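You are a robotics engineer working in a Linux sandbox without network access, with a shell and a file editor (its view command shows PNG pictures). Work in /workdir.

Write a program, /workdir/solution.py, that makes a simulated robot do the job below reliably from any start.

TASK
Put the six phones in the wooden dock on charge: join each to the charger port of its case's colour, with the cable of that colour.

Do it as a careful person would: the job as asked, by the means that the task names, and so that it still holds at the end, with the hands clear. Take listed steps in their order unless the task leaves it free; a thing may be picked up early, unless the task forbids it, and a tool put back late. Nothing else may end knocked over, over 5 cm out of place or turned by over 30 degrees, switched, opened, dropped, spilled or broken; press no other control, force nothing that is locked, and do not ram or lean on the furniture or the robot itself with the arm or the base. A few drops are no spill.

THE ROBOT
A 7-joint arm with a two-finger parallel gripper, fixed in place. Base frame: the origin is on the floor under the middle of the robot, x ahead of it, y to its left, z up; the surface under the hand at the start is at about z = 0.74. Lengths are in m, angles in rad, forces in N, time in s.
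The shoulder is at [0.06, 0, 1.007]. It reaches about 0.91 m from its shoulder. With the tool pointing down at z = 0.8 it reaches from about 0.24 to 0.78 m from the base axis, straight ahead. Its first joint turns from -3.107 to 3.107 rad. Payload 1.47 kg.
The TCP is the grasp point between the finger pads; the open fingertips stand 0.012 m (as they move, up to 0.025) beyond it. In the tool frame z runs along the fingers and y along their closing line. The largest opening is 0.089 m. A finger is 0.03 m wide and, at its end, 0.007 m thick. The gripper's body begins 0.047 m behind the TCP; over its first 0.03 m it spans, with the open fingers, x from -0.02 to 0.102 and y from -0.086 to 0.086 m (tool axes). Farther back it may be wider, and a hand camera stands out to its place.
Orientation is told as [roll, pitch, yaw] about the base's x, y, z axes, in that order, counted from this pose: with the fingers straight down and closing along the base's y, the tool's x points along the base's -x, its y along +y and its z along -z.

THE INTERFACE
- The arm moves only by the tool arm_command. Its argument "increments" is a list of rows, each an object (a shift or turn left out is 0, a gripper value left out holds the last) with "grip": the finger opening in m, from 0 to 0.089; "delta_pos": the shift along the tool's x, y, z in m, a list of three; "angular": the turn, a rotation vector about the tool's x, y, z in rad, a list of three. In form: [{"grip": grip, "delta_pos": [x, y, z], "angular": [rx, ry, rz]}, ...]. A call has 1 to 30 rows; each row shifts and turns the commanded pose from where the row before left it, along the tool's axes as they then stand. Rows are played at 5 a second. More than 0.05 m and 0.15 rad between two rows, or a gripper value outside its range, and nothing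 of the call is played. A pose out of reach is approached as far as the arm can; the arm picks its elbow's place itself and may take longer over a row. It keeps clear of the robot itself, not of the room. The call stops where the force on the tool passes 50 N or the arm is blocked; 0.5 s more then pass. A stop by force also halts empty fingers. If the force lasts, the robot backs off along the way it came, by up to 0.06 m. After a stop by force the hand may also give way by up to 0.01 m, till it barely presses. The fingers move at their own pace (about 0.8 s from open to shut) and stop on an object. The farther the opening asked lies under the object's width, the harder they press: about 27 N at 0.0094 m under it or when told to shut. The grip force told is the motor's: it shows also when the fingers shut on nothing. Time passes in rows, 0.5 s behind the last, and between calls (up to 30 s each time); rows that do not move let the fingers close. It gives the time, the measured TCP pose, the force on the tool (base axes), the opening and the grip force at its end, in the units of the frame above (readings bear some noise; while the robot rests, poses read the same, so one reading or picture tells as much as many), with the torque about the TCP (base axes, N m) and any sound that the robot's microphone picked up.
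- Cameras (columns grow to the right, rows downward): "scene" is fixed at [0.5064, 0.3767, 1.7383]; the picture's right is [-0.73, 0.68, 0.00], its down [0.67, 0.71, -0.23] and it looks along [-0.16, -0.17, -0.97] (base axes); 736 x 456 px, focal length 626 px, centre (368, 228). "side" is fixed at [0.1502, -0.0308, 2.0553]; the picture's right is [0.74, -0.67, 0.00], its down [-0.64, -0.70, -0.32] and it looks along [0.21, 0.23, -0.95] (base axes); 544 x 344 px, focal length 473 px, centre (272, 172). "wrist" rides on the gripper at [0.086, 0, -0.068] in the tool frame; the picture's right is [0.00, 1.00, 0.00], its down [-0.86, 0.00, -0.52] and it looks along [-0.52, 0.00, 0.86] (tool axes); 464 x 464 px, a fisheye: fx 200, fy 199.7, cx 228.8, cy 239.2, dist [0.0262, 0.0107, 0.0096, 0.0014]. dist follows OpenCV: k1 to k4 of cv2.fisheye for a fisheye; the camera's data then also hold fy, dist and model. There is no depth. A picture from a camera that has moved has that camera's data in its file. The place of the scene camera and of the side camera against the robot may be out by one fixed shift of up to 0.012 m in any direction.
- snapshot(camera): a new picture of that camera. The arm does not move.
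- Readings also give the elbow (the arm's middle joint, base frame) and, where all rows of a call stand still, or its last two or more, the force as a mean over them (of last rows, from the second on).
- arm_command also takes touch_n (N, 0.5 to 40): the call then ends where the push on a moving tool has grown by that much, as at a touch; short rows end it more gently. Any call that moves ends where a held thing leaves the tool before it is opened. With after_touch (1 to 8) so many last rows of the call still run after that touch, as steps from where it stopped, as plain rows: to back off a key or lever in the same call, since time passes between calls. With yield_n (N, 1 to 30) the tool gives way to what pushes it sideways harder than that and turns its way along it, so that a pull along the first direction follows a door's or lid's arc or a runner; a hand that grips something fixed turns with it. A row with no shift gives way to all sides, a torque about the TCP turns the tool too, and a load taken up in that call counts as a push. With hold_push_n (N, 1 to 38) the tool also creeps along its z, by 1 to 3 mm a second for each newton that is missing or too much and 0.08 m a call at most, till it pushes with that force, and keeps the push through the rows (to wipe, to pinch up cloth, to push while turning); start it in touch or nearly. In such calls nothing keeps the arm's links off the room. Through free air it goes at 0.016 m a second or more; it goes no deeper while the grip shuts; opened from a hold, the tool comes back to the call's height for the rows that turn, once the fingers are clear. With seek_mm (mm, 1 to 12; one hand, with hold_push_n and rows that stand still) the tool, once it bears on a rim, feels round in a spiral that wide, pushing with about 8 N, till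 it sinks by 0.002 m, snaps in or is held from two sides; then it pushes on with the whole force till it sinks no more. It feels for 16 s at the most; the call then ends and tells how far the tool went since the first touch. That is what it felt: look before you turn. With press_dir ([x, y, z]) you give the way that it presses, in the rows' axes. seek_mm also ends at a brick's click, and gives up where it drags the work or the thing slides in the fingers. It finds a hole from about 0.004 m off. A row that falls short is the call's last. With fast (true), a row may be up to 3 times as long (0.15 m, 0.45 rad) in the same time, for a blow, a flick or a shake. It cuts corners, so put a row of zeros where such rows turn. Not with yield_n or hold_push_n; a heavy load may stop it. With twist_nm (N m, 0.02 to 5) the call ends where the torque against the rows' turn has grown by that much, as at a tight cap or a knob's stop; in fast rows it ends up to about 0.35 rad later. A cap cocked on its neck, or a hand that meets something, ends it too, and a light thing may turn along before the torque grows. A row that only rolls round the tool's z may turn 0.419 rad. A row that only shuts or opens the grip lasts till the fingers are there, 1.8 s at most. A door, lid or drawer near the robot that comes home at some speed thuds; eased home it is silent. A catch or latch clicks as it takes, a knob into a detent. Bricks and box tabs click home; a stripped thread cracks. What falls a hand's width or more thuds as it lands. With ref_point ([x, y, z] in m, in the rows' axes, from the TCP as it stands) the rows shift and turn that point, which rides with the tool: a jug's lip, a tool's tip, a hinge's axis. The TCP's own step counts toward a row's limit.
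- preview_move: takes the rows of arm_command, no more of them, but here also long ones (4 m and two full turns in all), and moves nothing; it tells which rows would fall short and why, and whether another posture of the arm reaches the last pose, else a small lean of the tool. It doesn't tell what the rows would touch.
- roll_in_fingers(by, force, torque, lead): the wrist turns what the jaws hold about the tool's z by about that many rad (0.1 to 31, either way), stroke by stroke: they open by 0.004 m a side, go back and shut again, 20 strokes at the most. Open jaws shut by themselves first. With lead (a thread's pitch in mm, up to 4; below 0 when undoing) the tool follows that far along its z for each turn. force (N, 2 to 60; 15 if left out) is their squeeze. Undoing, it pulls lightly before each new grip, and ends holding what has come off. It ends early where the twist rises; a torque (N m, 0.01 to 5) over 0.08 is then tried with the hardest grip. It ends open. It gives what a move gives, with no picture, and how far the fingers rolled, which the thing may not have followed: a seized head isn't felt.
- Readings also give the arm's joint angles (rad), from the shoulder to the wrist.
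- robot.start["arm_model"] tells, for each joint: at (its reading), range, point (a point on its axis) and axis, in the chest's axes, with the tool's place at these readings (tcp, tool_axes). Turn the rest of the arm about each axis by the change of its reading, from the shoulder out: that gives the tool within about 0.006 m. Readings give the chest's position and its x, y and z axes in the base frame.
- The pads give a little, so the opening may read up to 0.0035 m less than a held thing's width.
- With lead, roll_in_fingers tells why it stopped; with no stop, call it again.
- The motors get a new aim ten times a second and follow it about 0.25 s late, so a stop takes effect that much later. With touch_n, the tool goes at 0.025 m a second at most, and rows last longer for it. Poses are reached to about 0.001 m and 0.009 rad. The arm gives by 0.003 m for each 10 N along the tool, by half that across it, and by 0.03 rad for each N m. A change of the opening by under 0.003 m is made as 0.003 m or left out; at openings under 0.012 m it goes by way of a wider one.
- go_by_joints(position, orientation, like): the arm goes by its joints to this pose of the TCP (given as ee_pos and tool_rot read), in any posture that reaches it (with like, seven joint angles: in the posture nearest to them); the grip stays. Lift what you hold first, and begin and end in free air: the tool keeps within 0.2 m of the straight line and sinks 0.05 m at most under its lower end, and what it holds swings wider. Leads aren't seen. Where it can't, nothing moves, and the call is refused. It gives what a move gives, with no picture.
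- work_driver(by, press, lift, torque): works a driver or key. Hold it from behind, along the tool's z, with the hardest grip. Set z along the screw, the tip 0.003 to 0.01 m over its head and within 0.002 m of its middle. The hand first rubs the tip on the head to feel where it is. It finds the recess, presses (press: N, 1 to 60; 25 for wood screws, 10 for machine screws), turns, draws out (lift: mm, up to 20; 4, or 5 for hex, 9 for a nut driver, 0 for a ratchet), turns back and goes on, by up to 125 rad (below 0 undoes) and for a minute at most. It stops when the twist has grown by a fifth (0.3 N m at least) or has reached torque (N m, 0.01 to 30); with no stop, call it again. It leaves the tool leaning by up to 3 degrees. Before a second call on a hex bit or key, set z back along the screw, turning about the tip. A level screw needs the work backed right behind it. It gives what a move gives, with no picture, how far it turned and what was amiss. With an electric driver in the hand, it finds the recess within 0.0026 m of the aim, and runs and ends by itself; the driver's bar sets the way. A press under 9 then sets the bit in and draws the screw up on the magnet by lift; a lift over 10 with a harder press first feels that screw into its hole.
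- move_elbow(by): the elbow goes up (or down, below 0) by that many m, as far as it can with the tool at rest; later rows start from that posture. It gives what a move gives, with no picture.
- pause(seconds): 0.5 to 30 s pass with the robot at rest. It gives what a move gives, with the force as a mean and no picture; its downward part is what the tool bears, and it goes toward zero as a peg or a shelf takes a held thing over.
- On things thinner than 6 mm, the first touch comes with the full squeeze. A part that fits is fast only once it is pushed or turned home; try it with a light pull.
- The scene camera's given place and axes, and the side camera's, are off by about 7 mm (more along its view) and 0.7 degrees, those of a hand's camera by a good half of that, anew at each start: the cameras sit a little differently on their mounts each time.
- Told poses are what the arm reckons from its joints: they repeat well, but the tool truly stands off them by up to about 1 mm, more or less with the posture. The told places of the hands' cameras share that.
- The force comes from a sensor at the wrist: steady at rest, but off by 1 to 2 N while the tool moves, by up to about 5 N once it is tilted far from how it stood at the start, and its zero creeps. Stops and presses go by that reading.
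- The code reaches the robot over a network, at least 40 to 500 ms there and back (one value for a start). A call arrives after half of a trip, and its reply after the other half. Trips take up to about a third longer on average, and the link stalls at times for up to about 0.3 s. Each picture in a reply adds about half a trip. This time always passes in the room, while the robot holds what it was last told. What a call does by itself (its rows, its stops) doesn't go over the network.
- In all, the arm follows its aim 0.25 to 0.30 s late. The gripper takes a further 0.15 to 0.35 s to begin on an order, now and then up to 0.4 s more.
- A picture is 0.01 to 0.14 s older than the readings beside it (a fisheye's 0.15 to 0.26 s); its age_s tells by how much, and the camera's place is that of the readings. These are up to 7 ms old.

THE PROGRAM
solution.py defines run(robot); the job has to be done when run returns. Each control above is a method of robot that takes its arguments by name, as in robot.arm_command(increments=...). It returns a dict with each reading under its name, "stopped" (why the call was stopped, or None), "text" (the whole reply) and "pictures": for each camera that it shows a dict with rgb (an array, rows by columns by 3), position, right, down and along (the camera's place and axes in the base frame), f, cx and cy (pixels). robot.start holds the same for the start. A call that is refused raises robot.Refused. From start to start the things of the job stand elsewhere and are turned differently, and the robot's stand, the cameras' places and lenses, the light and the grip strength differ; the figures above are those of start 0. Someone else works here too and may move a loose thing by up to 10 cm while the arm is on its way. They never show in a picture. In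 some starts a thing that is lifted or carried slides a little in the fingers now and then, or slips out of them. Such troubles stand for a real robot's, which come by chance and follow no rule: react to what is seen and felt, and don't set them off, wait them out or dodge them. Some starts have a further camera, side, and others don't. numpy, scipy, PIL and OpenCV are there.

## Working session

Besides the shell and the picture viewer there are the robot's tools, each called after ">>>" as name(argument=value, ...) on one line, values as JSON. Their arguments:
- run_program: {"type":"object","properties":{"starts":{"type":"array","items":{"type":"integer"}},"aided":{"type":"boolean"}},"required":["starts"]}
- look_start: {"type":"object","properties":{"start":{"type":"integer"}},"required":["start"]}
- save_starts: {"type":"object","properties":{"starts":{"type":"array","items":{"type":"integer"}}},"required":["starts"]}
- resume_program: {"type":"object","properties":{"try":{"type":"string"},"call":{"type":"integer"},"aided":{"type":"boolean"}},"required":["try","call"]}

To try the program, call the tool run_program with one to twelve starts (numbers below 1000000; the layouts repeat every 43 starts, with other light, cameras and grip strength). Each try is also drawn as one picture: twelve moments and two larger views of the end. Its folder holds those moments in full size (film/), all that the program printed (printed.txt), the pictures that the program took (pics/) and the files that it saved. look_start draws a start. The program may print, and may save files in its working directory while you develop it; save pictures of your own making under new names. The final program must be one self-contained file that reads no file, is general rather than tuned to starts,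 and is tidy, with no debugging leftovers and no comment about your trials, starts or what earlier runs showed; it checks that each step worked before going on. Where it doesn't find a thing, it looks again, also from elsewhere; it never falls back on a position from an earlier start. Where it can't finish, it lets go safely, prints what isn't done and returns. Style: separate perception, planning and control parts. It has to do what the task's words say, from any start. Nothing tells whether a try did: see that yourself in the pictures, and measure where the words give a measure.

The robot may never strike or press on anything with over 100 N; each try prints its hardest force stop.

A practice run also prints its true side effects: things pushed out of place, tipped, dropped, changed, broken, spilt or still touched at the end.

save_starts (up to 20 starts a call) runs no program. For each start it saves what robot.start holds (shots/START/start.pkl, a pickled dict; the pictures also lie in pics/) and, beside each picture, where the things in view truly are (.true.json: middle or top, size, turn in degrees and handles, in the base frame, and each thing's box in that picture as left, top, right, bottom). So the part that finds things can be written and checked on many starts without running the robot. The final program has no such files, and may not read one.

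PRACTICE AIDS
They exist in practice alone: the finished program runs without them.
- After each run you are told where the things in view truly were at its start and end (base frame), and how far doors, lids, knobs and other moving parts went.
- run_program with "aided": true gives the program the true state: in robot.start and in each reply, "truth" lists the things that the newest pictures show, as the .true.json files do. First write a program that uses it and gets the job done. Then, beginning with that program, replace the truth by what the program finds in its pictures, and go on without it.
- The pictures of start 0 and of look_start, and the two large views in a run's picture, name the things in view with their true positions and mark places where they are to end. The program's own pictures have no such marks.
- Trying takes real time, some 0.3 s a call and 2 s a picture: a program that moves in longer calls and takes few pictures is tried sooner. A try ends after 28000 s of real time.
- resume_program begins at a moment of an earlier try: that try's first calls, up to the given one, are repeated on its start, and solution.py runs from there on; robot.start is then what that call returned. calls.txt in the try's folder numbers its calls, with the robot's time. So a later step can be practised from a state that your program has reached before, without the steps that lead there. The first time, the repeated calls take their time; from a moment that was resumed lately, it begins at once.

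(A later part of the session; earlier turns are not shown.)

```bash
cd /workdir; cat src/g_job.py
```

```text
# ======================================================================================
# Control: the job
# ======================================================================================

LOOK_HEIGHT = 0.085
TRAVEL_HEIGHT = 0.11
HANG_HEIGHT = 0.265
CARRY_HEIGHT = 0.335
HANG_AHEAD = np.array([0.042, -0.004])
PROBES = [(0.0, 0.0), (0.001, 0.0), (-0.001, 0.0), (0.0, 0.0025), (0.0, -0.0025), (0.0, 0.005),
          (0.001, 0.0025), (-0.001, 0.0025), (0.002, 0.0), (-0.002, 0.0)]
RETAKE_ROLL = 0.25
PUSH_STAGE = 0.0025
PUSH_LIMIT = 18.0
RIM_FORCE = 11.0
SIDE_GIVE = 0.0002
HOME_WITHIN = {WIDE: 0.0035, NARROW: 0.005}
MOST_STEPS = 45


@dataclass
class Hold:
    """A plug in the fingers: the hand's pose in its frame, and the opening that it was taken with."""
    plug: Plug
    grip: Pose
    gap: float


class Job:
    def __init__(self, robot):
        self.arm = Arm(robot)
        self.mount = np.zeros(6)
        self.dock = None
        self.mat = None
        self.table = None
        self.ports = {}
        self.hold = None
        self.side_errors = []
        self.records = {colour: Record() for colour in COLOURS}

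    # ---------------------------------------------------------------- looking

    def view(self):
        return View(self.arm.picture(), self.arm.gap, self.arm.pose, self.mount)

    def view_from(self, hand, grip=None):
        self.arm.move(leaned(self.dock @ hand), rest=3, grip=grip)
        return self.view()

    def locate_dock(self):
        """Find the charger from high up, then calibrate the camera on it from close by."""
        lookouts = ((0.25, 0.38, 0.4), (0.6, 0.42, 0.8), (-0.2, 0.4, 0.0), (0.2, 0.5, 0.4), (1.1, 0.42, 1.2),
                    (-0.7, 0.42, -0.7))
        for attempt, (bearing, radius, heading) in enumerate(lookouts):
            self.arm.unfold(hand_pose(*(SHOULDER[:2] + radius * unit(bearing)), TABLE_Z + 0.29, heading, 0.3))
            self.dock = find_dock(self.view(), 0.9)
            change = 0.012 * (attempt % 3)
            ahead = hand_pose(-0.12 - 2 * change, -0.225 + change, 0.25, 0.0, 0.3)
            if self.dock is None or not within_reach(self.dock @ ahead):
                continue
            overview = self.view_from(ahead)
            self.dock = find_dock(overview, 0.7)
            if self.dock is not None and self.calibrate(*read_labels(overview, self.dock), change):
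                return True
        return False

    def calibrate(self, labels, grey, change):
        stations = ([(y, 1.9, 0.0) for y in (-0.42, -0.24, -0.06)] + [(y, 0.0, 0.45) for y in (-0.09, -0.4)]
                    + [(y, -1.9, 0.0) for y in (-0.41, -0.23, -0.05)])
        views = [self.view_from(hand_pose(-0.07 - change, y + change, 0.095, heading, tilt), grip=0.02)
                 for y, heading, tilt in stations]
        label_names = name_colours(labels - grey)[0]
        result = calibrate(views, self.dock, label_names)
        if result is None:
            return False
        self.mount, dock = result
        self.dock = level_pose(*dock.p[:2], TABLE_Z, dock.heading)
        case_names = case_colours(views, dock, label_names)
        for colour in COLOURS:
            self.ports[colour, WIDE] = in_bay(CHARGER_PORT, label_names.index(colour))
            self.ports[colour, NARROW] = in_bay(PHONE_PORT, case_names.index(colour))
        return True

    def ports_in_use(self, colour):
        return {shape: self.ports[colour, shape] for shape in self.records[colour].seated}

    def survey(self):
        """Map the table from above; where a plug does not show, look again from other places."""
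        seated = {colour: self.ports_in_use(colour) for colour in COLOURS}
        self.arm.rise(TABLE_Z + TRAVEL_HEIGHT)
        sights = []
        for x, stops in ((-0.18, [0.0, -0.175, -0.35, -0.525]), (-0.23, [0.07, -0.09, -0.26, -0.43, -0.59])):
            if self.dock.inverse().apply(self.arm.aim.p)[1] < np.mean(stops):
                stops.reverse()
            self.arm.move(leaned(self.dock @ hand_pose(x, stops[0], 0.15)), grip=0.089)
            self.arm.unfold(self.arm.aim)
            sights += [Sight(self.view_from(hand_pose(x, y, 0.15)), self.dock) for y in stops]
            self.mat = find_mat(sights)
            table = read_table(sights, self.mat, seated)
            if all(len(table.cables[colour].plugs) + len(seated[colour]) == 2 for colour in COLOURS):
                break
            debug("Trouble: unseen", [c for c in COLOURS if len(table.cables[c].plugs) + len(seated[c]) != 2])  # DEV
        return table

    def inspect(self, colour, shape, places):
        """Measure a plug in two close views of each place where it may lie. None where it does not show well.

        A plug on its edge is returned whatever its shape seems to be, as the two look alike that way.
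        """
        seated = self.ports_in_use(colour)
        for place in places:
            self.arm.rise(TABLE_Z + LOOK_HEIGHT)
            stations = [hand_pose(min(place[0], -0.045) - 0.075, place[1] + side, LOOK_HEIGHT) for side in (0.05, -0.05)]
            sights = [Sight(self.view_from(station, grip=0.026), self.dock) for station in stations]
            found = find_plugs(near(table_map(sights, self.mat), place, 0.075), colour, seated)
            guess = min(found.values(), key=lambda plug: np.linalg.norm(plug.xy - place), default=None)
            if guess is None:
                debug("no plug")  # DEV
                continue
            plug = measure_plug(sights, guess, [kind for kind in SHAPES if kind not in seated])
            debug("plug", colour, plug.shape.name, (plug.pose.p * 1000).round(1), "h %.0f p %.0f r %.0f" % tuple(np.degrees([plug.pose.heading, plug.pitch, plug.roll])), round(plug.score, 2))  # DEV
            if plug.score > 0.7 and (plug.shape is shape or not plug.lies_flat):
                return plug
        return None

    def inspect_cord(self, stretch):
        """Find a stretch of cord again, from right above it."""
        self.arm.rise(TABLE_Z + LOOK_HEIGHT)
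        sight = Sight(self.view_from(hand_pose(stretch.xy[0] - 0.086, stretch.xy[1], LOOK_HEIGHT), grip=0.026), self.dock)
        maps = table_map([sight], self.mat)
        found = cord_handle(maps, stretch.colour, stretch.xy, 0.03, [stretch.point(0.1)[:2]])
        debug("plug", stretch.colour, "cord", ((found or stretch).pose.p * 1000).round(1), "h %.0f p 0 r 0" % np.degrees((found or stretch).pose.heading), int(bool(found)))  # DEV
        return found

    def seat_gaps(self, colour):
        """For both ports of a colour, how far the plug stands back from its seat; None where there is none."""
        self.arm.rise(TABLE_Z + TRAVEL_HEIGHT)
        y = np.mean([self.ports[colour, shape][1] for shape in SHAPES])
        view = self.view_from(hand_pose(-0.11, y, 0.11), grip=0.026)
        return {shape: drawn_out(view, self.dock @ seat_of(self.ports, colour, shape), colour, shape) for shape in SHAPES}

    # ---------------------------------------------------------------- handling plugs

    def shifted(self, hand, x=0.0, y=0.0, z=0.0):
        """A pose of the hand, shifted along the dock's axes."""
        return hand.shifted(self.dock.R @ [x, y, z])

    def holding(self, hold):
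        return abs(self.arm.gap - hold.gap) < 0.002

    def hold_is_true(self, hold):
        """Whether a plug still sits in the fingers much as it was taken."""
        plug = hold.plug
        pose = self.arm.pose @ hold.grip.inverse()
        return self.holding(hold) and (plug.shape is CORD or not has_slid(self.view(), pose, plug.colour, plug.shape))

    def is_fouled(self, handle):
        return under_plugged_cord(self.table, self.ports, self.records, handle)

    def lower_onto(self, taking, opening):
        """Bring the open fingers down around a plug, and tell by how much something under them kept them short."""
        arm = self.arm
        arm.rise(taking.p[2] + 0.075)
        arm.move(taking.shifted([0, 0, 0.075]), grip=opening)
        arm.settle(taking.shifted([0, 0, 0.04]))
        if arm.move(taking.shifted([0, 0, 0.008]), step=0.005, touch_n=5.0):
            arm.move(taking, step=0.002, touch_n=5.0, rest=1)
        if 0.0015 < arm.pose.p[2] - taking.p[2] < 0.004:
            arm.move(arm.pose.shifted([0, 0, 0.0005]), rest=1)
        return arm.pose.p[2] - taking.p[2]

    def take(self, plug, goals, leans=()):
        """Grip a plug by its sides; where the fingers jam on its corners, try again with the hand rolled by each lean.

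        None, with the hand open and up, where that fails.
        """
        arm, shape = self.arm, plug.shape
        for lean in (0.0, *leans):
            grip, taking = plan_grip(shape, self.dock @ plug.pose, [self.dock @ goal for goal in goals], lean)
            debug("grip", (grip.p * 1000).round(1), turn_vector(grip.R.T @ hand_pose(0, 0, 0).R).round(2), taking.R[:, 2].round(2))  # DEV
            short = self.lower_onto(taking, shape.width + 0.009)
            if short < 0.0045:
                arm.set_grip(0.0)
                debug("grip force", arm.reading["gripper_force"], round(short * 1000, 1))  # DEV
                if not arm.reading["stopped"] and abs(arm.gap - shape.width) < 0.0014:
                    self.hold = Hold(plug, grip.shifted([0, 0, short]), arm.gap)
                    return self.hold
            debug("take failed", arm.gap)  # DEV
            jammed = shape.width < arm.gap < np.hypot(shape.width, shape.height) + 0.0005
            self.let_go(shape.width)
            if not (jammed or lean):
                break
        return None

    def let_go(self, width):
        self.hold = None
        self.arm.set_grip(max(width, min(self.arm.gap, width + 0.005)) + 0.008)
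        self.arm.rise(self.arm.aim.p[2] + 0.02, step=0.01)
        self.arm.rise(TABLE_Z + TRAVEL_HEIGHT)

    def hand_at(self, hold, x, y, z, heading=0.0):
        """The hand's pose that puts a held plug at a place, pitched up where the reach demands it."""
        for raised in np.arange(0.0, 0.9, 0.03):
            hand = self.dock @ Pose(np.array([x, y, z]), about_z(heading) @ turn([0.0, -raised, 0.0])) @ hold.grip
            if within_reach(hand):
                return hand
        return leaned(self.dock @ level_pose(x, y, z, heading) @ hold.grip)

    def carry(self, hold, place, drag):
        """Lift a cable clear by a plug, and lower it so that the other plug comes to lie beside place."""
        arm, plug = self.arm, hold.plug
        heading = plug.pose.heading
        over = np.clip(plug.xy + 0.04 * unit(heading), [-0.2, -np.inf], [-0.07, np.inf])
        above = place + HANG_AHEAD - [0.0, drag]
        return (arm.move(self.shifted(arm.aim, x=-0.006, z=0.025), step=0.0125)
                and arm.move(self.hand_at(hold, *over, CARRY_HEIGHT, heading), eased=True, step=0.04)
                and arm.move(self.hand_at(hold, min(above[0], -0.07), above[1], CARRY_HEIGHT), eased=True, step=0.03)
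                and arm.move(self.hand_at(hold, *above, HANG_HEIGHT), eased=True, step=0.02, rest=5)
                and arm.move(self.hand_at(hold, *above, HANG_HEIGHT - 0.035), step=0.008)
                and arm.move(self.hand_at(hold, place[0] - 0.028, place[1], 0.07), step=0.016, rest=2))

    def bring_round(self, hold, place):
        """Bring the plug of a cable whose other end is in to a place, over whatever is plugged in."""
        arm, plug = self.arm, hold.plug
        height = PHONE_PORT[2] + (0.0 if abs(plug.xy[1] - place[1]) < 0.03 else 0.025)
        return (arm.move(self.shifted(arm.aim, x=-0.006, z=0.025), step=0.0125)
                and arm.move(self.hand_at(hold, min(plug.xy[0], -0.035), plug.xy[1], height, plug.pose.heading),
                             self.hand_at(hold, place[0] - 0.05, place[1], height), step=0.02, rest=2))

    def lay_down(self, hold, place, clearance):
        """Set a held plug on the table and let go of it."""
        height = hold.plug.shape.height / 2
        self.arm.move(self.hand_at(hold, *place, height + 0.03), step=0.016)
        self.arm.move(self.hand_at(hold, *place, height + clearance), step=0.003, touch_n=3.0)
        self.let_go(hold.plug.shape.width)

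    def give_up(self, hold):
        """Free the hand. A plug that is still held may sit askew, so it is let go a little above the table."""
        if self.holding(hold):
            here = (self.dock.inverse() @ self.arm.pose @ hold.grip.inverse()).p
            place = [min(here[0] - 0.015, -0.045), here[1]]
            self.arm.move(self.hand_at(hold, *place, here[2]), step=0.008)
            self.lay_down(hold, place, clearance=0.015)
        else:
            self.let_go(hold.plug.shape.width)

    def draw_aside(self, plug):
        """Drag a plug along the table by the cord just behind it, to where the fingers have room."""
        stretch = cord_behind(plug)
        if not self.is_fouled(stretch) and self.take(stretch, []):
            lifted = self.shifted(self.arm.aim, z=0.004)
            self.arm.move(lifted, leaned(self.shifted(lifted, *roomy_shift(self.table, plug))), step=0.005, touch_n=8.0)
            self.let_go(CORD.width)

    def tip_over(self, plug, side):
        """Sweep the shut fingers across a plug that stands on its edge, just high enough to pass over a flat one."""
        pose = self.dock @ level_pose(*plug.xy, 0.0, plug.pose.heading)
        start, end = (leaned(pose @ hand_pose(-0.004, side * y, FINGER_REACH + WIDE.height + 0.0015)) for y in (-0.024, 0.016))
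        self.arm.rise(TABLE_Z + TRAVEL_HEIGHT)
        self.arm.move(start.shifted([0, 0, 0.07]), grip=0.0)
        self.arm.settle(start.shifted([0, 0, 0.03]))
        self.arm.move(start, step=0.004, touch_n=3.0)
        above = max(self.arm.pose.p[2] - start.p[2], 0.0)
        self.arm.move(end.shifted([0, 0, above]), step=0.005, touch_n=5.0)
        self.arm.rise(TABLE_Z + TRAVEL_HEIGHT)

    def free_hand(self):
        self.arm.aim = self.arm.pose
        if self.hold:
            self.give_up(self.hold)

    # ---------------------------------------------------------------- pushing plugs home

    def press(self, line, travel, probing):
        """Push toward the dock in stages, along a line and then giving way to side forces, and take the load off.

        Returns "home" at a snap, else "inside" where the hand got on under load, else "stopped" or "free".
        """
        arm, inward = self.arm, self.dock.R[:, 0]
        at_rest, push, gained, outcome = arm.force, 0.0, 0.0, "free"
        for stage in range(round(travel / PUSH_STAGE)):
            before, loaded = arm.pose.p, push > 2.5
            aside = SIDE_GIVE * (arm.force - at_rest) if loaded else 0.6 * (line.p - before) * (stage < 2)
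            moved = arm.move(arm.aim.shifted(aside + (PUSH_STAGE - aside @ inward) * inward), step=0.0015, rest=2)
            push = (at_rest - arm.force) @ inward
            gained += loaded * (arm.pose.p - before) @ inward
            if push > 2.5:
                outcome = "inside" if gained > 0.001 else "stopped"
            if arm.heard("snap"):
                outcome = "home"
            if outcome == "home" or not moved or push > (RIM_FORCE if probing and outcome == "stopped" else PUSH_LIMIT):
                break
        debug("press", outcome, round(push, 1), round(gained * 1000, 1))  # DEV
        arm.move(arm.pose, step=0.004, rest=1)
        return "stopped" if outcome == "inside" and gained < 0.0015 else outcome

    def insert(self, hold):
        """Push a held plug into its port. Where it meets the rim, try to all sides; a tip that is low also points low."""
        arm, shape = self.arm, hold.plug.shape
        seat = seat_of(self.ports, hold.plug.colour, shape)
        tip = Pose(np.array([shape.length / 2 + shape.tip_length, 0.0, 0.0]), np.eye(3))

        def hand_for(x, y=0.0, z=0.0):
            place = self.ports[hold.plug.colour, shape] + [x, y + np.median(self.side_errors or [0.0]), z]
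            return self.dock @ Pose(place, turn([0.0, -np.clip(40.0 * z, -0.1, 0.15), 0.0])) @ tip.inverse() @ hold.grip

        if not arm.move(hand_for(-0.024 if shape is NARROW else -0.014), step=0.02):
            return "free"
        for y, z in PROBES:
            start = hand_for(-0.004, y, z)
            if not (arm.settle(start, step=0.004) and self.holding(hold)):
                return "free"
            outcome = self.press(start, shape.tip_length + 0.019, probing=True)
            if outcome != "stopped":
                break
            arm.move(self.shifted(arm.aim, x=-0.006), step=0.003)
        if outcome == "home" and shape is WIDE:
            error = (self.dock.inverse() @ arm.pose @ hold.grip.inverse()).p - seat.p
            self.side_errors.append(np.clip(error[1], -0.001, 0.001))
        return outcome

    def push_home(self, colour, shape):
        """Take a plug in its port anew and push on it. True once it snaps home, or proves to be home already."""
        seat, has_snapped = seat_of(self.ports, colour, shape), shape in self.records[colour].seated
        for _ in range(3):
            out = self.seat_gaps(colour)[shape]
            if out is None and not has_snapped:
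                break
            out = out or 0.0
            hold = self.take(Plug(colour, shape, seat.shifted([-out - 0.004, 0.0, 0.0])), [seat])
            if not hold:
                break
            start = self.arm.pose
            outcome = self.press(start, out + 0.015, probing=False)
            unmoved = outcome != "home" and np.linalg.norm(self.arm.pose.p - start.p) < 0.002
            if outcome == "free" or (unmoved and not has_snapped and out > HOME_WITHIN[shape]):
                self.give_up(hold)
                break
            self.let_go(shape.width)
            if outcome == "home" or unmoved:
                return True
        return False

    def plug_in(self, hold):
        """Push a held plug home and let go of it; one that finds no way in is laid down for another try."""
        colour, shape = hold.plug.colour, hold.plug.shape
        outcome = self.insert(hold)
        if outcome in ("home", "inside"):
            self.let_go(shape.width)
        else:
            self.give_up(hold)
        home = outcome == "home" or (outcome == "inside" and self.push_home(colour, shape))
        if home:
            self.records[colour].seated.add(shape)
        return home

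    # ---------------------------------------------------------------- the steps

    def move_cable(self, hold, place, drag=0.0):
        """Bring a held plug close to a place, with the rest of its cable laid out where that is loose."""
        record = self.records[hold.plug.colour]
        if record.seated:
            arrived = self.bring_round(hold, place)
        else:
            record.moves += 1
            record.faults.clear()
            record.tried.clear()
            arrived = self.carry(hold, place, drag)
        if arrived and self.hold_is_true(hold):
            return True
        self.give_up(hold)
        return False

    def pull_out(self, plug):
        """Draw a wide plug out of the charger, unless its cable turns out to be in at the other end."""
        record = self.records[plug.colour]
        self.check_seats([plug.colour])
        hold = record.seated == {WIDE} and self.take(plug, [plug.pose])
        if hold:
            self.arm.move(self.shifted(self.arm.aim, x=-0.024), step=0.003)
            record.seated.clear()
        else:
            record.moves += 1
        return hold

    def fetch(self, cable, shape, places, goals):
        """Measure a plug and take it. Where a loose cable's wide plug cannot be taken, ready it for the next try."""
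        record, hold = self.records[cable.colour], None
        plug = self.inspect(cable.colour, shape, places)
        lies_flat = plug and plug.lies_flat
        if lies_flat and (record.seated or not self.is_fouled(plug)):
            lean = np.copysign(RETAKE_ROLL, plug.roll)
            hold = self.take(Plug(cable.colour, shape, resting_pose(plug)), goals, (lean, -lean))
        if not hold and shape is WIDE and not record.seated:
            debug("Trouble: remedy", "draw" if lies_flat else "tip")  # DEV
            plug = plug or cable.plugs[WIDE]
            if lies_flat:
                self.draw_aside(plug)
            elif plug.xy[0] < -0.04:
                self.tip_over(plug, tipping_side(cable, plug, record.faults[WIDE]))
        return hold

    def park(self, step, cable, places):
        shape = step.handle.shape
        if step.kind == "unplug":
            hold = self.pull_out(step.handle)
        elif shape is CORD:
            stretch = self.inspect_cord(step.handle)
            hold = stretch and not self.is_fouled(stretch) and self.take(stretch, [])
        else:
            hold = self.fetch(cable, shape, places, [])
        if not (hold and self.move_cable(hold, step.place, step.drag)):
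            return False
        if shape is CORD:
            self.lay_down(hold, step.place - [0.03, 0.0], clearance=0.006)
        else:
            self.lay_down(hold, step.place, clearance=0.0005)
        return True

    def join(self, cable, shape, places):
        seat = seat_of(self.ports, cable.colour, shape)
        hold = self.fetch(cable, shape, places, [seat])
        return hold and self.move_cable(hold, seat.p[:2]) and self.plug_in(hold)

    def perform(self, step):
        """Carry out a step; after a wide plug comes its narrow one. A failure is noted for the next plan."""
        colour, shape = step.handle.colour, step.handle.shape
        record, cable = self.records[colour], self.table.cables[colour]
        places = [plug.xy for plug in sorted(cable.plugs.values(), key=lambda plug: plug.shape is not shape)]
        done = False
        try:
            if step.kind != "join":
                done = self.park(step, cable, places)
            elif self.join(cable, shape, places):
                shape, landing = NARROW, seat_of(self.ports, colour, WIDE).p[:2] - SPREAD - [0.015, 0.0]
                done = NARROW in record.seated or self.join(cable, NARROW, [landing])
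        except (self.arm.robot.Refused, ValueError, cv2.error) as error:
            print(f"A step with the {colour} cable was broken off: {error}")
            debug("ERR", __import__("traceback").format_exc())  # DEV
            self.free_hand()
        if not done:
            record.faults[shape] += 1
            record.tried.append(step.handle.xy)
            self.check_seats([colour])

    def check_seats(self, colours):
        """Look at the ports of these colours, push on every plug that is in doubt, and correct the records."""
        for colour in sorted(colours, key=lambda colour: self.ports[colour, WIDE][1]):
            seated = self.records[colour].seated
            for shape, out in self.seat_gaps(colour).items():
                as_recorded = out is not None and out < HOME_WITHIN[shape] if shape in seated else out is None
                if not as_recorded:
                    (seated.add if self.push_home(colour, shape) else seated.discard)(shape)

    # ---------------------------------------------------------------- the whole job

    def missing(self):
        return [f"{colour} {shape.name}" for colour in COLOURS for shape in SHAPES if shape not in self.records[colour].seated]

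    def work(self):
        if not self.locate_dock():
            print("The charger was not found.")
            return
        for _ in range(MOST_STEPS):
            self.table = self.survey() if self.missing() else None
            step = self.table and choose_step(self.table, self.ports, self.records)
            if step:
                debug("STEP", step.kind, step.handle.colour, step.handle.shape.name, step.handle.xy.round(3), step.place, step.drag, self.table.cables[step.handle.colour].upside_down)  # DEV
                self.perform(step)
            else:
                missing = self.missing()
                self.check_seats(COLOURS)
                if self.missing() == missing or not self.missing():
                    return


def run(robot):
    job = Job(robot)
    try:
        job.work()
    except (robot.Refused, ValueError, cv2.error) as error:
        print(f"The job was broken off: {error}")
        debug("ERR", __import__("traceback").format_exc())  # DEV
    job.free_hand()
    job.arm.rise(TABLE_Z + 0.2)
    missing = job.missing()
    print(f"Not done. These plugs are not in: {', '.join(missing)}." if missing else "All six phones are on charge.")
```

```bash
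cd /workdir; cat src/a_head.py src/b_view.py src/c_dock.py
```

```text
"""Put six docked phones on charge, each with the cable and the charger port of its colour.

Perception: the wrist camera finds the charger, is calibrated on it, and maps the cables.
Planning:   chooses the next cable, and a free place for every plug that is laid down.
Control:    picks plugs up, pushes them home, and checks each step.
"""
import functools
import itertools
from collections import Counter
from dataclasses import dataclass, field

import cv2
import numpy as np
from scipy.ndimage import map_coordinates
from scipy.optimize import least_squares, linear_sum_assignment
from scipy.sparse import coo_matrix
from scipy.sparse.csgraph import dijkstra
from scipy.spatial.transform import Rotation

# ======================================================================================
# The kit and the hand (metres). The dock frame has its origin on the table under the
# charger's leftmost port: x runs into the charger, y to the left, z up.
# ======================================================================================

SHADES = {"red": (0.47, -0.95, -1.1), "yellow": (0.8, 0.6, -0.8), "green": (-0.55, 0.3, -0.42),
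          "blue": (-0.68, -0.2, 0.42), "white": (0.83, 0.8, 0.73), "black": (-0.8, -0.8, -0.8)}
COLOURS = tuple(SHADES)
MAT_TINT = np.array([0.05, 0.0, -0.08])
CORD_LENGTH = 0.25
TABLE_Z = 0.74
BAYS = 6
BAY_PITCH = 0.090
CHARGER_PORT = np.array([0.0, 0.0, 0.0220])
PHONE_PORT = np.array([0.030, -0.045, 0.0567])
LABEL = np.array([0.010, 0.0, 0.0356])
LABEL_SIZE = (0.016, 0.028)
PHONE_TOP = 0.063
LAMP = np.array([0.0255, 0.0, 0.0360])

FINGER_HALF_WIDTH = 0.015
FINGER_THICKNESS = 0.007
FINGER_REACH = 0.025
FINGER_SETBACK = 0.0028
SHOULDER = np.array([0.06, 0.0, 1.007])
WRIST_TO_TCP = 0.247
WRIST_REACH = 0.705


@dataclass(frozen=True)
class PlugShape:
    """A plug's own frame lies in the middle of its body, with x toward the metal tip."""
    name: str
    length: float
    width: float
    height: float
    tip_length: float
    tip_width: float
    tip_height: float


WIDE = PlugShape("wide", 0.027, 0.016, 0.009, 0.0095, 0.012, 0.0045)
NARROW = PlugShape("narrow", 0.024, 0.0125, 0.008, 0.007, 0.0083, 0.0026)
SHAPES = (WIDE, NARROW)
CORD = PlugShape("cord", 0.034, 0.003, 0.003, 0.0, 0.0, 0.0)


# ======================================================================================
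# Geometry
# ======================================================================================

def turn(vector):
    return Rotation.from_rotvec(vector).as_matrix()


def turn_vector(matrix):
    return Rotation.from_matrix(matrix).as_rotvec()


def about_z(angle):
    return turn([0.0, 0.0, angle])


def wrap(angle):
    return (angle + np.pi) % (2 * np.pi) - np.pi


def unit(angle):
    return np.array([np.cos(angle), np.sin(angle)])


@dataclass
class Pose:
    p: np.ndarray
    R: np.ndarray

    def __matmul__(self, other):
        return Pose(self.p + self.R @ other.p, self.R @ other.R)

    def inverse(self):
        return Pose(-self.R.T @ self.p, self.R.T)

    def apply(self, points):
        return np.asarray(points, float) @ self.R.T + self.p

    def shifted(self, shift):
        return Pose(self.p + np.asarray(shift, float), self.R)

    @property
    def heading(self):
        return float(np.arctan2(self.R[1, 0], self.R[0, 0]))


def level_pose(x, y, z, heading):
    return Pose(np.array([x, y, z], float), about_z(heading))


def hand_pose(x, y, z, heading=0.0, tilt=0.0):
    """Fingers down, the camera ahead along the heading; tilt swings the fingers that way."""
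    return Pose(np.array([x, y, z], float), about_z(heading) @ np.diag([1.0, -1, -1]) @ turn([0, tilt, 0]))


def box_corners(low, high):
    return np.array(list(itertools.product(*zip(low, high))), float)


def in_bay(point, bay):
    return point - [0.0, bay * BAY_PITCH, 0.0]



def debug(*words):  # DEV
    print(*words, file=debug.file, flush=True)  # DEV
debug.file = None  # DEV

# ======================================================================================
# Perception: pictures
# ======================================================================================

class View:
    """A wrist picture, with the camera's pose corrected for how it sits on its mount."""

    def __init__(self, picture, gap, hand, mount=np.zeros(6)):
        self.picture, self.gap, self.hand = picture, gap, hand
        self.rgb = picture["rgb"].astype(np.float32)
        axes = np.array([picture["right"], picture["down"], picture["along"]]).T
        self.told = Pose(np.array(picture["position"], float), Rotation.from_matrix(axes).as_matrix())
        self.set_mount(mount)
        self.clear = self._clear_pixels()

    def set_mount(self, mount):
        self.camera = self.told @ Pose(mount[:3], turn(mount[3:]))

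    def project(self, points):
        pic = self.picture
        local = (np.asarray(points, float) - self.camera.p) @ self.camera.R
        radius = np.maximum(np.hypot(local[..., 0], local[..., 1]), 1e-9)
        angle = np.arctan2(radius, local[..., 2])
        scale = angle * (1 + angle ** 2 * np.polyval(np.asarray(pic["dist"])[::-1], angle ** 2)) / radius
        return np.stack([pic["cx"] + pic["f"] * scale * local[..., 0],
                         pic["cy"] + pic["fy"] * scale * local[..., 1]], axis=-1)

    def _clear_pixels(self):
        """The pixels inside the lens circle that the hand does not cover."""
        rows, cols = self.rgb.shape[:2]
        mask = np.zeros((rows, cols), np.uint8)
        cv2.circle(mask, (cols // 2, rows // 2), min(rows, cols) // 2 - 6, 1, -1)
        half = self.gap / 2
        reach = FINGER_REACH - 0.013 * (self.gap / 0.089) ** 3
        parts = [((-0.016, half - 0.0005, -0.05), (0.016, half + 0.011, reach + 0.001)),
                 ((-0.017, half, -0.05), (0.017, half + 0.022, reach - 0.028)),
                 ((-0.02, half, -0.07), (0.02, half + 0.05, reach - 0.05))]
        for (low, high), side in itertools.product(parts, (1, -1)):
            pixels = self.project(self.hand.apply(box_corners(low, high) * [1, side, 1]))
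            cv2.fillConvexPoly(mask, cv2.convexHull(np.round(pixels).astype(np.int32)), 0)
        mask[int(self.project(self.hand.apply([0.0, 0.0, -0.036]))[1]):] = 0
        return mask

    def sample(self, points, image=None):
        """The picture's values at a 2-D array of points, and which of them are in view."""
        return self.sample_pixels(self.project(points), image)

    def sample_pixels(self, pixels, image=None):
        pixels = pixels.astype(np.float32)
        values = cv2.remap(self.rgb if image is None else image, pixels, None, cv2.INTER_CUBIC)
        return values, cv2.remap(self.clear, pixels, None, cv2.INTER_NEAREST) > 0


def plane_grid(centre, right, down, width, height, step):
    across = (np.arange(int(round(width / step)) | 1) - int(round(width / step)) // 2) * step
    along = (np.arange(int(round(height / step)) | 1) - int(round(height / step)) // 2) * step
    return centre + across[None, :, None] * np.asarray(right) + along[:, None, None] * np.asarray(down)


def disc(diameter):
    size = int(round(diameter)) | 1
    return cv2.getStructuringElement(cv2.MORPH_ELLIPSE, (size, size))


def log_colour(rgb):
    return np.log(np.maximum(rgb, 0) + 12.0)


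def colour_axis(colour):
    """The direction in log colour that tells a colour from grey: its hue, or lightness for white and black."""
    shade = np.array(SHADES[colour]) - np.mean(SHADES[colour]) * (colour in COLOURS[:4])
    return shade / (shade @ shade)


# ======================================================================================
# Perception: the charger, the phones and the camera's mount
# ======================================================================================

def label_candidates(view):
    """Middles and long-side directions of strongly coloured patches of a label's size."""
    step = 0.002
    grid = plane_grid(np.array([*view.camera.p[:2], TABLE_Z + LABEL[2]]), [1, 0, 0], [0, 1, 0], 1.1, 1.1, step)
    rgb, seen = view.sample(grid)
    logs = log_colour(rgb)
    found = []
    for threshold in (0.45, 0.7):
        mask = ((logs.max(axis=2) - logs.min(axis=2) > threshold) & seen).astype(np.uint8)
        mask = cv2.morphologyEx(mask, cv2.MORPH_OPEN, disc(5))
        for contour in cv2.findContours(mask, cv2.RETR_LIST, cv2.CHAIN_APPROX_SIMPLE)[0]:
            (col, row), size, _ = cv2.minAreaRect(contour)
            if 0.018 < max(size) * step < 0.038 and 0.008 < min(size) * step < 0.024:
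                found.append(grid[0, 0, :2] + np.array([col, row]) * step)
    return found


def name_colours(shades):
    """Give each of six log colours, taken against the charger's grey, a different name."""
    shades = shades - np.minimum(shades.max(axis=1, keepdims=True) - SHADES["black"][0], 0.0)
    costs = np.linalg.norm(shades[:, None] - np.array([SHADES[colour] for colour in COLOURS]), axis=2)
    rows, names = linear_sum_assignment(costs)
    return [COLOURS[name] for name in names], costs[rows, names]


def read_labels(view, dock):
    """The log colours of the six labels and of the grey between them, or None if out of view."""
    middles = np.array([in_bay(LABEL, bay) for bay in range(BAYS)])[:, None]
    labels, labels_seen = view.sample(dock.apply(middles + [[0.0, y, 0.0] for y in (-0.005, 0.0, 0.005)]))
    gaps, gaps_seen = view.sample(dock.apply(
        middles[:-1] + [[x, y, 0.0] for x in (0.0, 0.006) for y in (-0.025, -0.045, -0.065)]))
    if not labels_seen.all() or gaps_seen.mean() < 0.7:
        return None
    return np.median(log_colour(labels), axis=1), np.median(log_colour(gaps[gaps_seen]), axis=0)


def find_dock(view, tolerance):
    """The rough dock frame from one picture of the whole charger, or None."""
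    best, best_cost = None, tolerance
    for first, second in itertools.combinations(label_candidates(view), 2):
        span = second - first
        bays = round(np.linalg.norm(span) / BAY_PITCH)
        if not 2 <= bays < BAYS or abs(np.linalg.norm(span) / (bays * BAY_PITCH) - 1) > 0.07:
            continue
        heading = np.arctan2(span[1], span[0]) + np.pi / 2
        if unit(heading) @ first < 0:
            heading += np.pi
        for bay in np.arange(bays / 2, BAYS - bays / 2 - 0.5):
            dock = level_pose(*(first + second) / 2, TABLE_Z, heading)
            dock = dock.shifted(-dock.R @ (in_bay(LABEL, bay) * [1, 1, 0]))
            reading = read_labels(view, dock)
            if reading is not None:
                costs = name_colours(reading[0] - reading[1])[1]
                if 0.5 * (costs.mean() + costs.max()) < best_cost:
                    best, best_cost = dock, 0.5 * (costs.mean() + costs.max())
    debug("dock cost", best_cost)  # DEV
    return best


def locate_mark(view, centre, right, down, size, search, strength, step=0.00025):
    """The pixel of a patch near centre on a known plane, or None; strength rates the picture's pixels."""
    rim = 12 * step
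    grid = plane_grid(centre, right, down, size[0] + rim + 2 * search, size[1] + rim + 2 * search, step)
    rgb, seen = view.sample(grid)
    values = strength(rgb)
    inner, outer = (tuple(int((side + extra) / step) | 1 for side in size) for extra in (0, rim))
    score = cv2.GaussianBlur(cv2.blur(values, inner) - cv2.blur(values, outer), (0, 0), 1.5)
    score[cv2.blur(seen.astype(np.float32), outer) < 0.999] = -np.inf
    reach = int(search / step)
    middle_row, middle_col = np.array(values.shape) // 2
    score = score[middle_row - reach:middle_row + reach + 1, middle_col - reach:middle_col + reach + 1]
    row, col = np.unravel_index(score.argmax(), score.shape)
    if min(row, col) == 0 or max(row, col) == 2 * reach or score[row - 1:row + 2, col - 1:col + 2].min() < 3.0:
        return None
    shift = [index - reach + 0.5 * (line[0] - line[2]) / (line[0] - 2 * line[1] + line[2] - 1e-9)
             for index, line in ((col, score[row, col - 1:col + 2]), (row, score[row - 1:row + 2, col]))]
    return view.project(centre + step * (shift[0] * right + shift[1] * down))


def locate_label(view, dock, bay, colour, search):
    """A label by its hue, or, a white or black one, by how much lighter or darker it is than its ground."""
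    centre = dock.apply(in_bay(LABEL, bay))
    if np.linalg.norm(centre - view.camera.p) > 0.27:
        return None

    def strength(rgb):
        likeness = log_colour(rgb) @ colour_axis(colour)
        return 100 * np.clip(likeness - np.median(likeness), -0.2, 0.6)

    return locate_mark(view, centre, dock.R[:, 0], dock.R[:, 1], LABEL_SIZE, search, strength, step=0.0007)


def locate_lamp(view, dock, bay, search):
    centre = dock.apply(in_bay(LAMP, bay))
    eye = dock.inverse().apply(view.camera.p)
    sight_at_phone_top = np.interp(PHONE_TOP, [LAMP[2], eye[2]], [LAMP[0], eye[0]])
    if np.linalg.norm(centre - view.camera.p) > 0.27 or sight_at_phone_top > PHONE_PORT[0] - 0.002:
        return None
    return locate_mark(view, centre, dock.R[:, 0], dock.R[:, 1], (0.003, 0.003), search,
                       lambda rgb: 2 * rgb[..., 1] - rgb[..., 0] * 0.5 - rgb[..., 2] * 0.5)


def locate_port(view, dock, point, shape, search):
    centre = dock.apply(point)
    ray = centre - view.camera.p
    if np.linalg.norm(ray) > 0.24 or ray @ dock.R[:, 0] < 0.35 * np.linalg.norm(ray):
        return None
    return locate_mark(view, centre, dock.R[:, 1], dock.R[:, 2], (shape.tip_width + 0.0006, shape.tip_height + 0.0006),
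                       search, lambda rgb: -60 * np.log(np.maximum(rgb.max(axis=2), 0) + 20))


def calibrate(views, dock, colours):
    """Fit the camera's mount and the dock frame to the charger's labels, lamps and ports in many views.

    Returns the mount and the dock frame, or None where too few of the marks agree.
    """
    def unpack(x):
        for view in views:
            view.set_mount(x[:6])
        return level_pose(*x[6:])

    def misfit(x, marks):
        frame = unpack(x)
        errors = [view.project(frame.apply(point)) - pixel for view, point, pixel in marks]
        return np.concatenate(errors + [x[:3] / 0.03, x[3:6] / 0.04, [(x[8] - TABLE_Z) / 0.003]])

    x = np.r_[np.zeros(6), dock.p, dock.heading]
    for search, scale in ((0.024, 3.0), (0.012, 1.0), (0.005, 0.6), (0.003, 0.3)):
        dock, marks = unpack(x), []
        for view, bay in itertools.product(views, range(BAYS)):
            port = in_bay(CHARGER_PORT, bay)
            if search > 0.01:
                found = [(in_bay(LABEL, bay), locate_label(view, dock, bay, colours[bay], search))]
            else:
                found = [(in_bay(LAMP, bay), locate_lamp(view, dock, bay, search)),
                         (port, locate_port(view, dock, port, WIDE, search))]
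            marks += [(view, point, pixel) for point, pixel in found if pixel is not None]
        if len(marks) < 8:
            return None
        fit = least_squares(misfit, x, args=(marks,), loss="cauchy", f_scale=scale, x_scale=0.001)
        x, errors = fit.x, np.linalg.norm(fit.fun[:-7].reshape(-1, 2), axis=1)
        debug("calibrate", len(marks), np.percentile(errors, [50, 90]).round(2), x.round(4))  # DEV
    agreeing = {round(point[1], 3) for (_, point, _), error in zip(marks, errors) if error < 1.0}
    return (x[:6], unpack(x)) if len(agreeing) == BAYS and np.median(errors) < 0.8 else None


def case_colours(views, dock, label_names):
    """The colour of the phone in each bay, from the rim of its case; a close call goes to the bay's label."""
    rim = np.array([[x, PHONE_PORT[1] + y, PHONE_TOP] for x in (0.042, 0.055, 0.07) for y in (-0.031, 0.031)])
    shades = []
    for bay in range(BAYS):
        points, samples = dock.apply(in_bay(rim, bay)), []
        for view in views:
            if np.linalg.norm(points.mean(axis=0) - view.camera.p) < 0.25:
                rgb, seen = view.sample(points[None])
                samples.extend(log_colour(rgb[seen]))
        shades.append(np.percentile(samples, 35, axis=0) if samples else np.full(3, np.nan))
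    expected = np.array([SHADES[name] for name in label_names])
    departure = np.array(shades) - expected
    shades = expected + 0.7 * np.nan_to_num(departure - np.nanmedian(departure, axis=0))
    debug("cases", name_colours(shades))  # DEV
    return name_colours(shades)[0]
```

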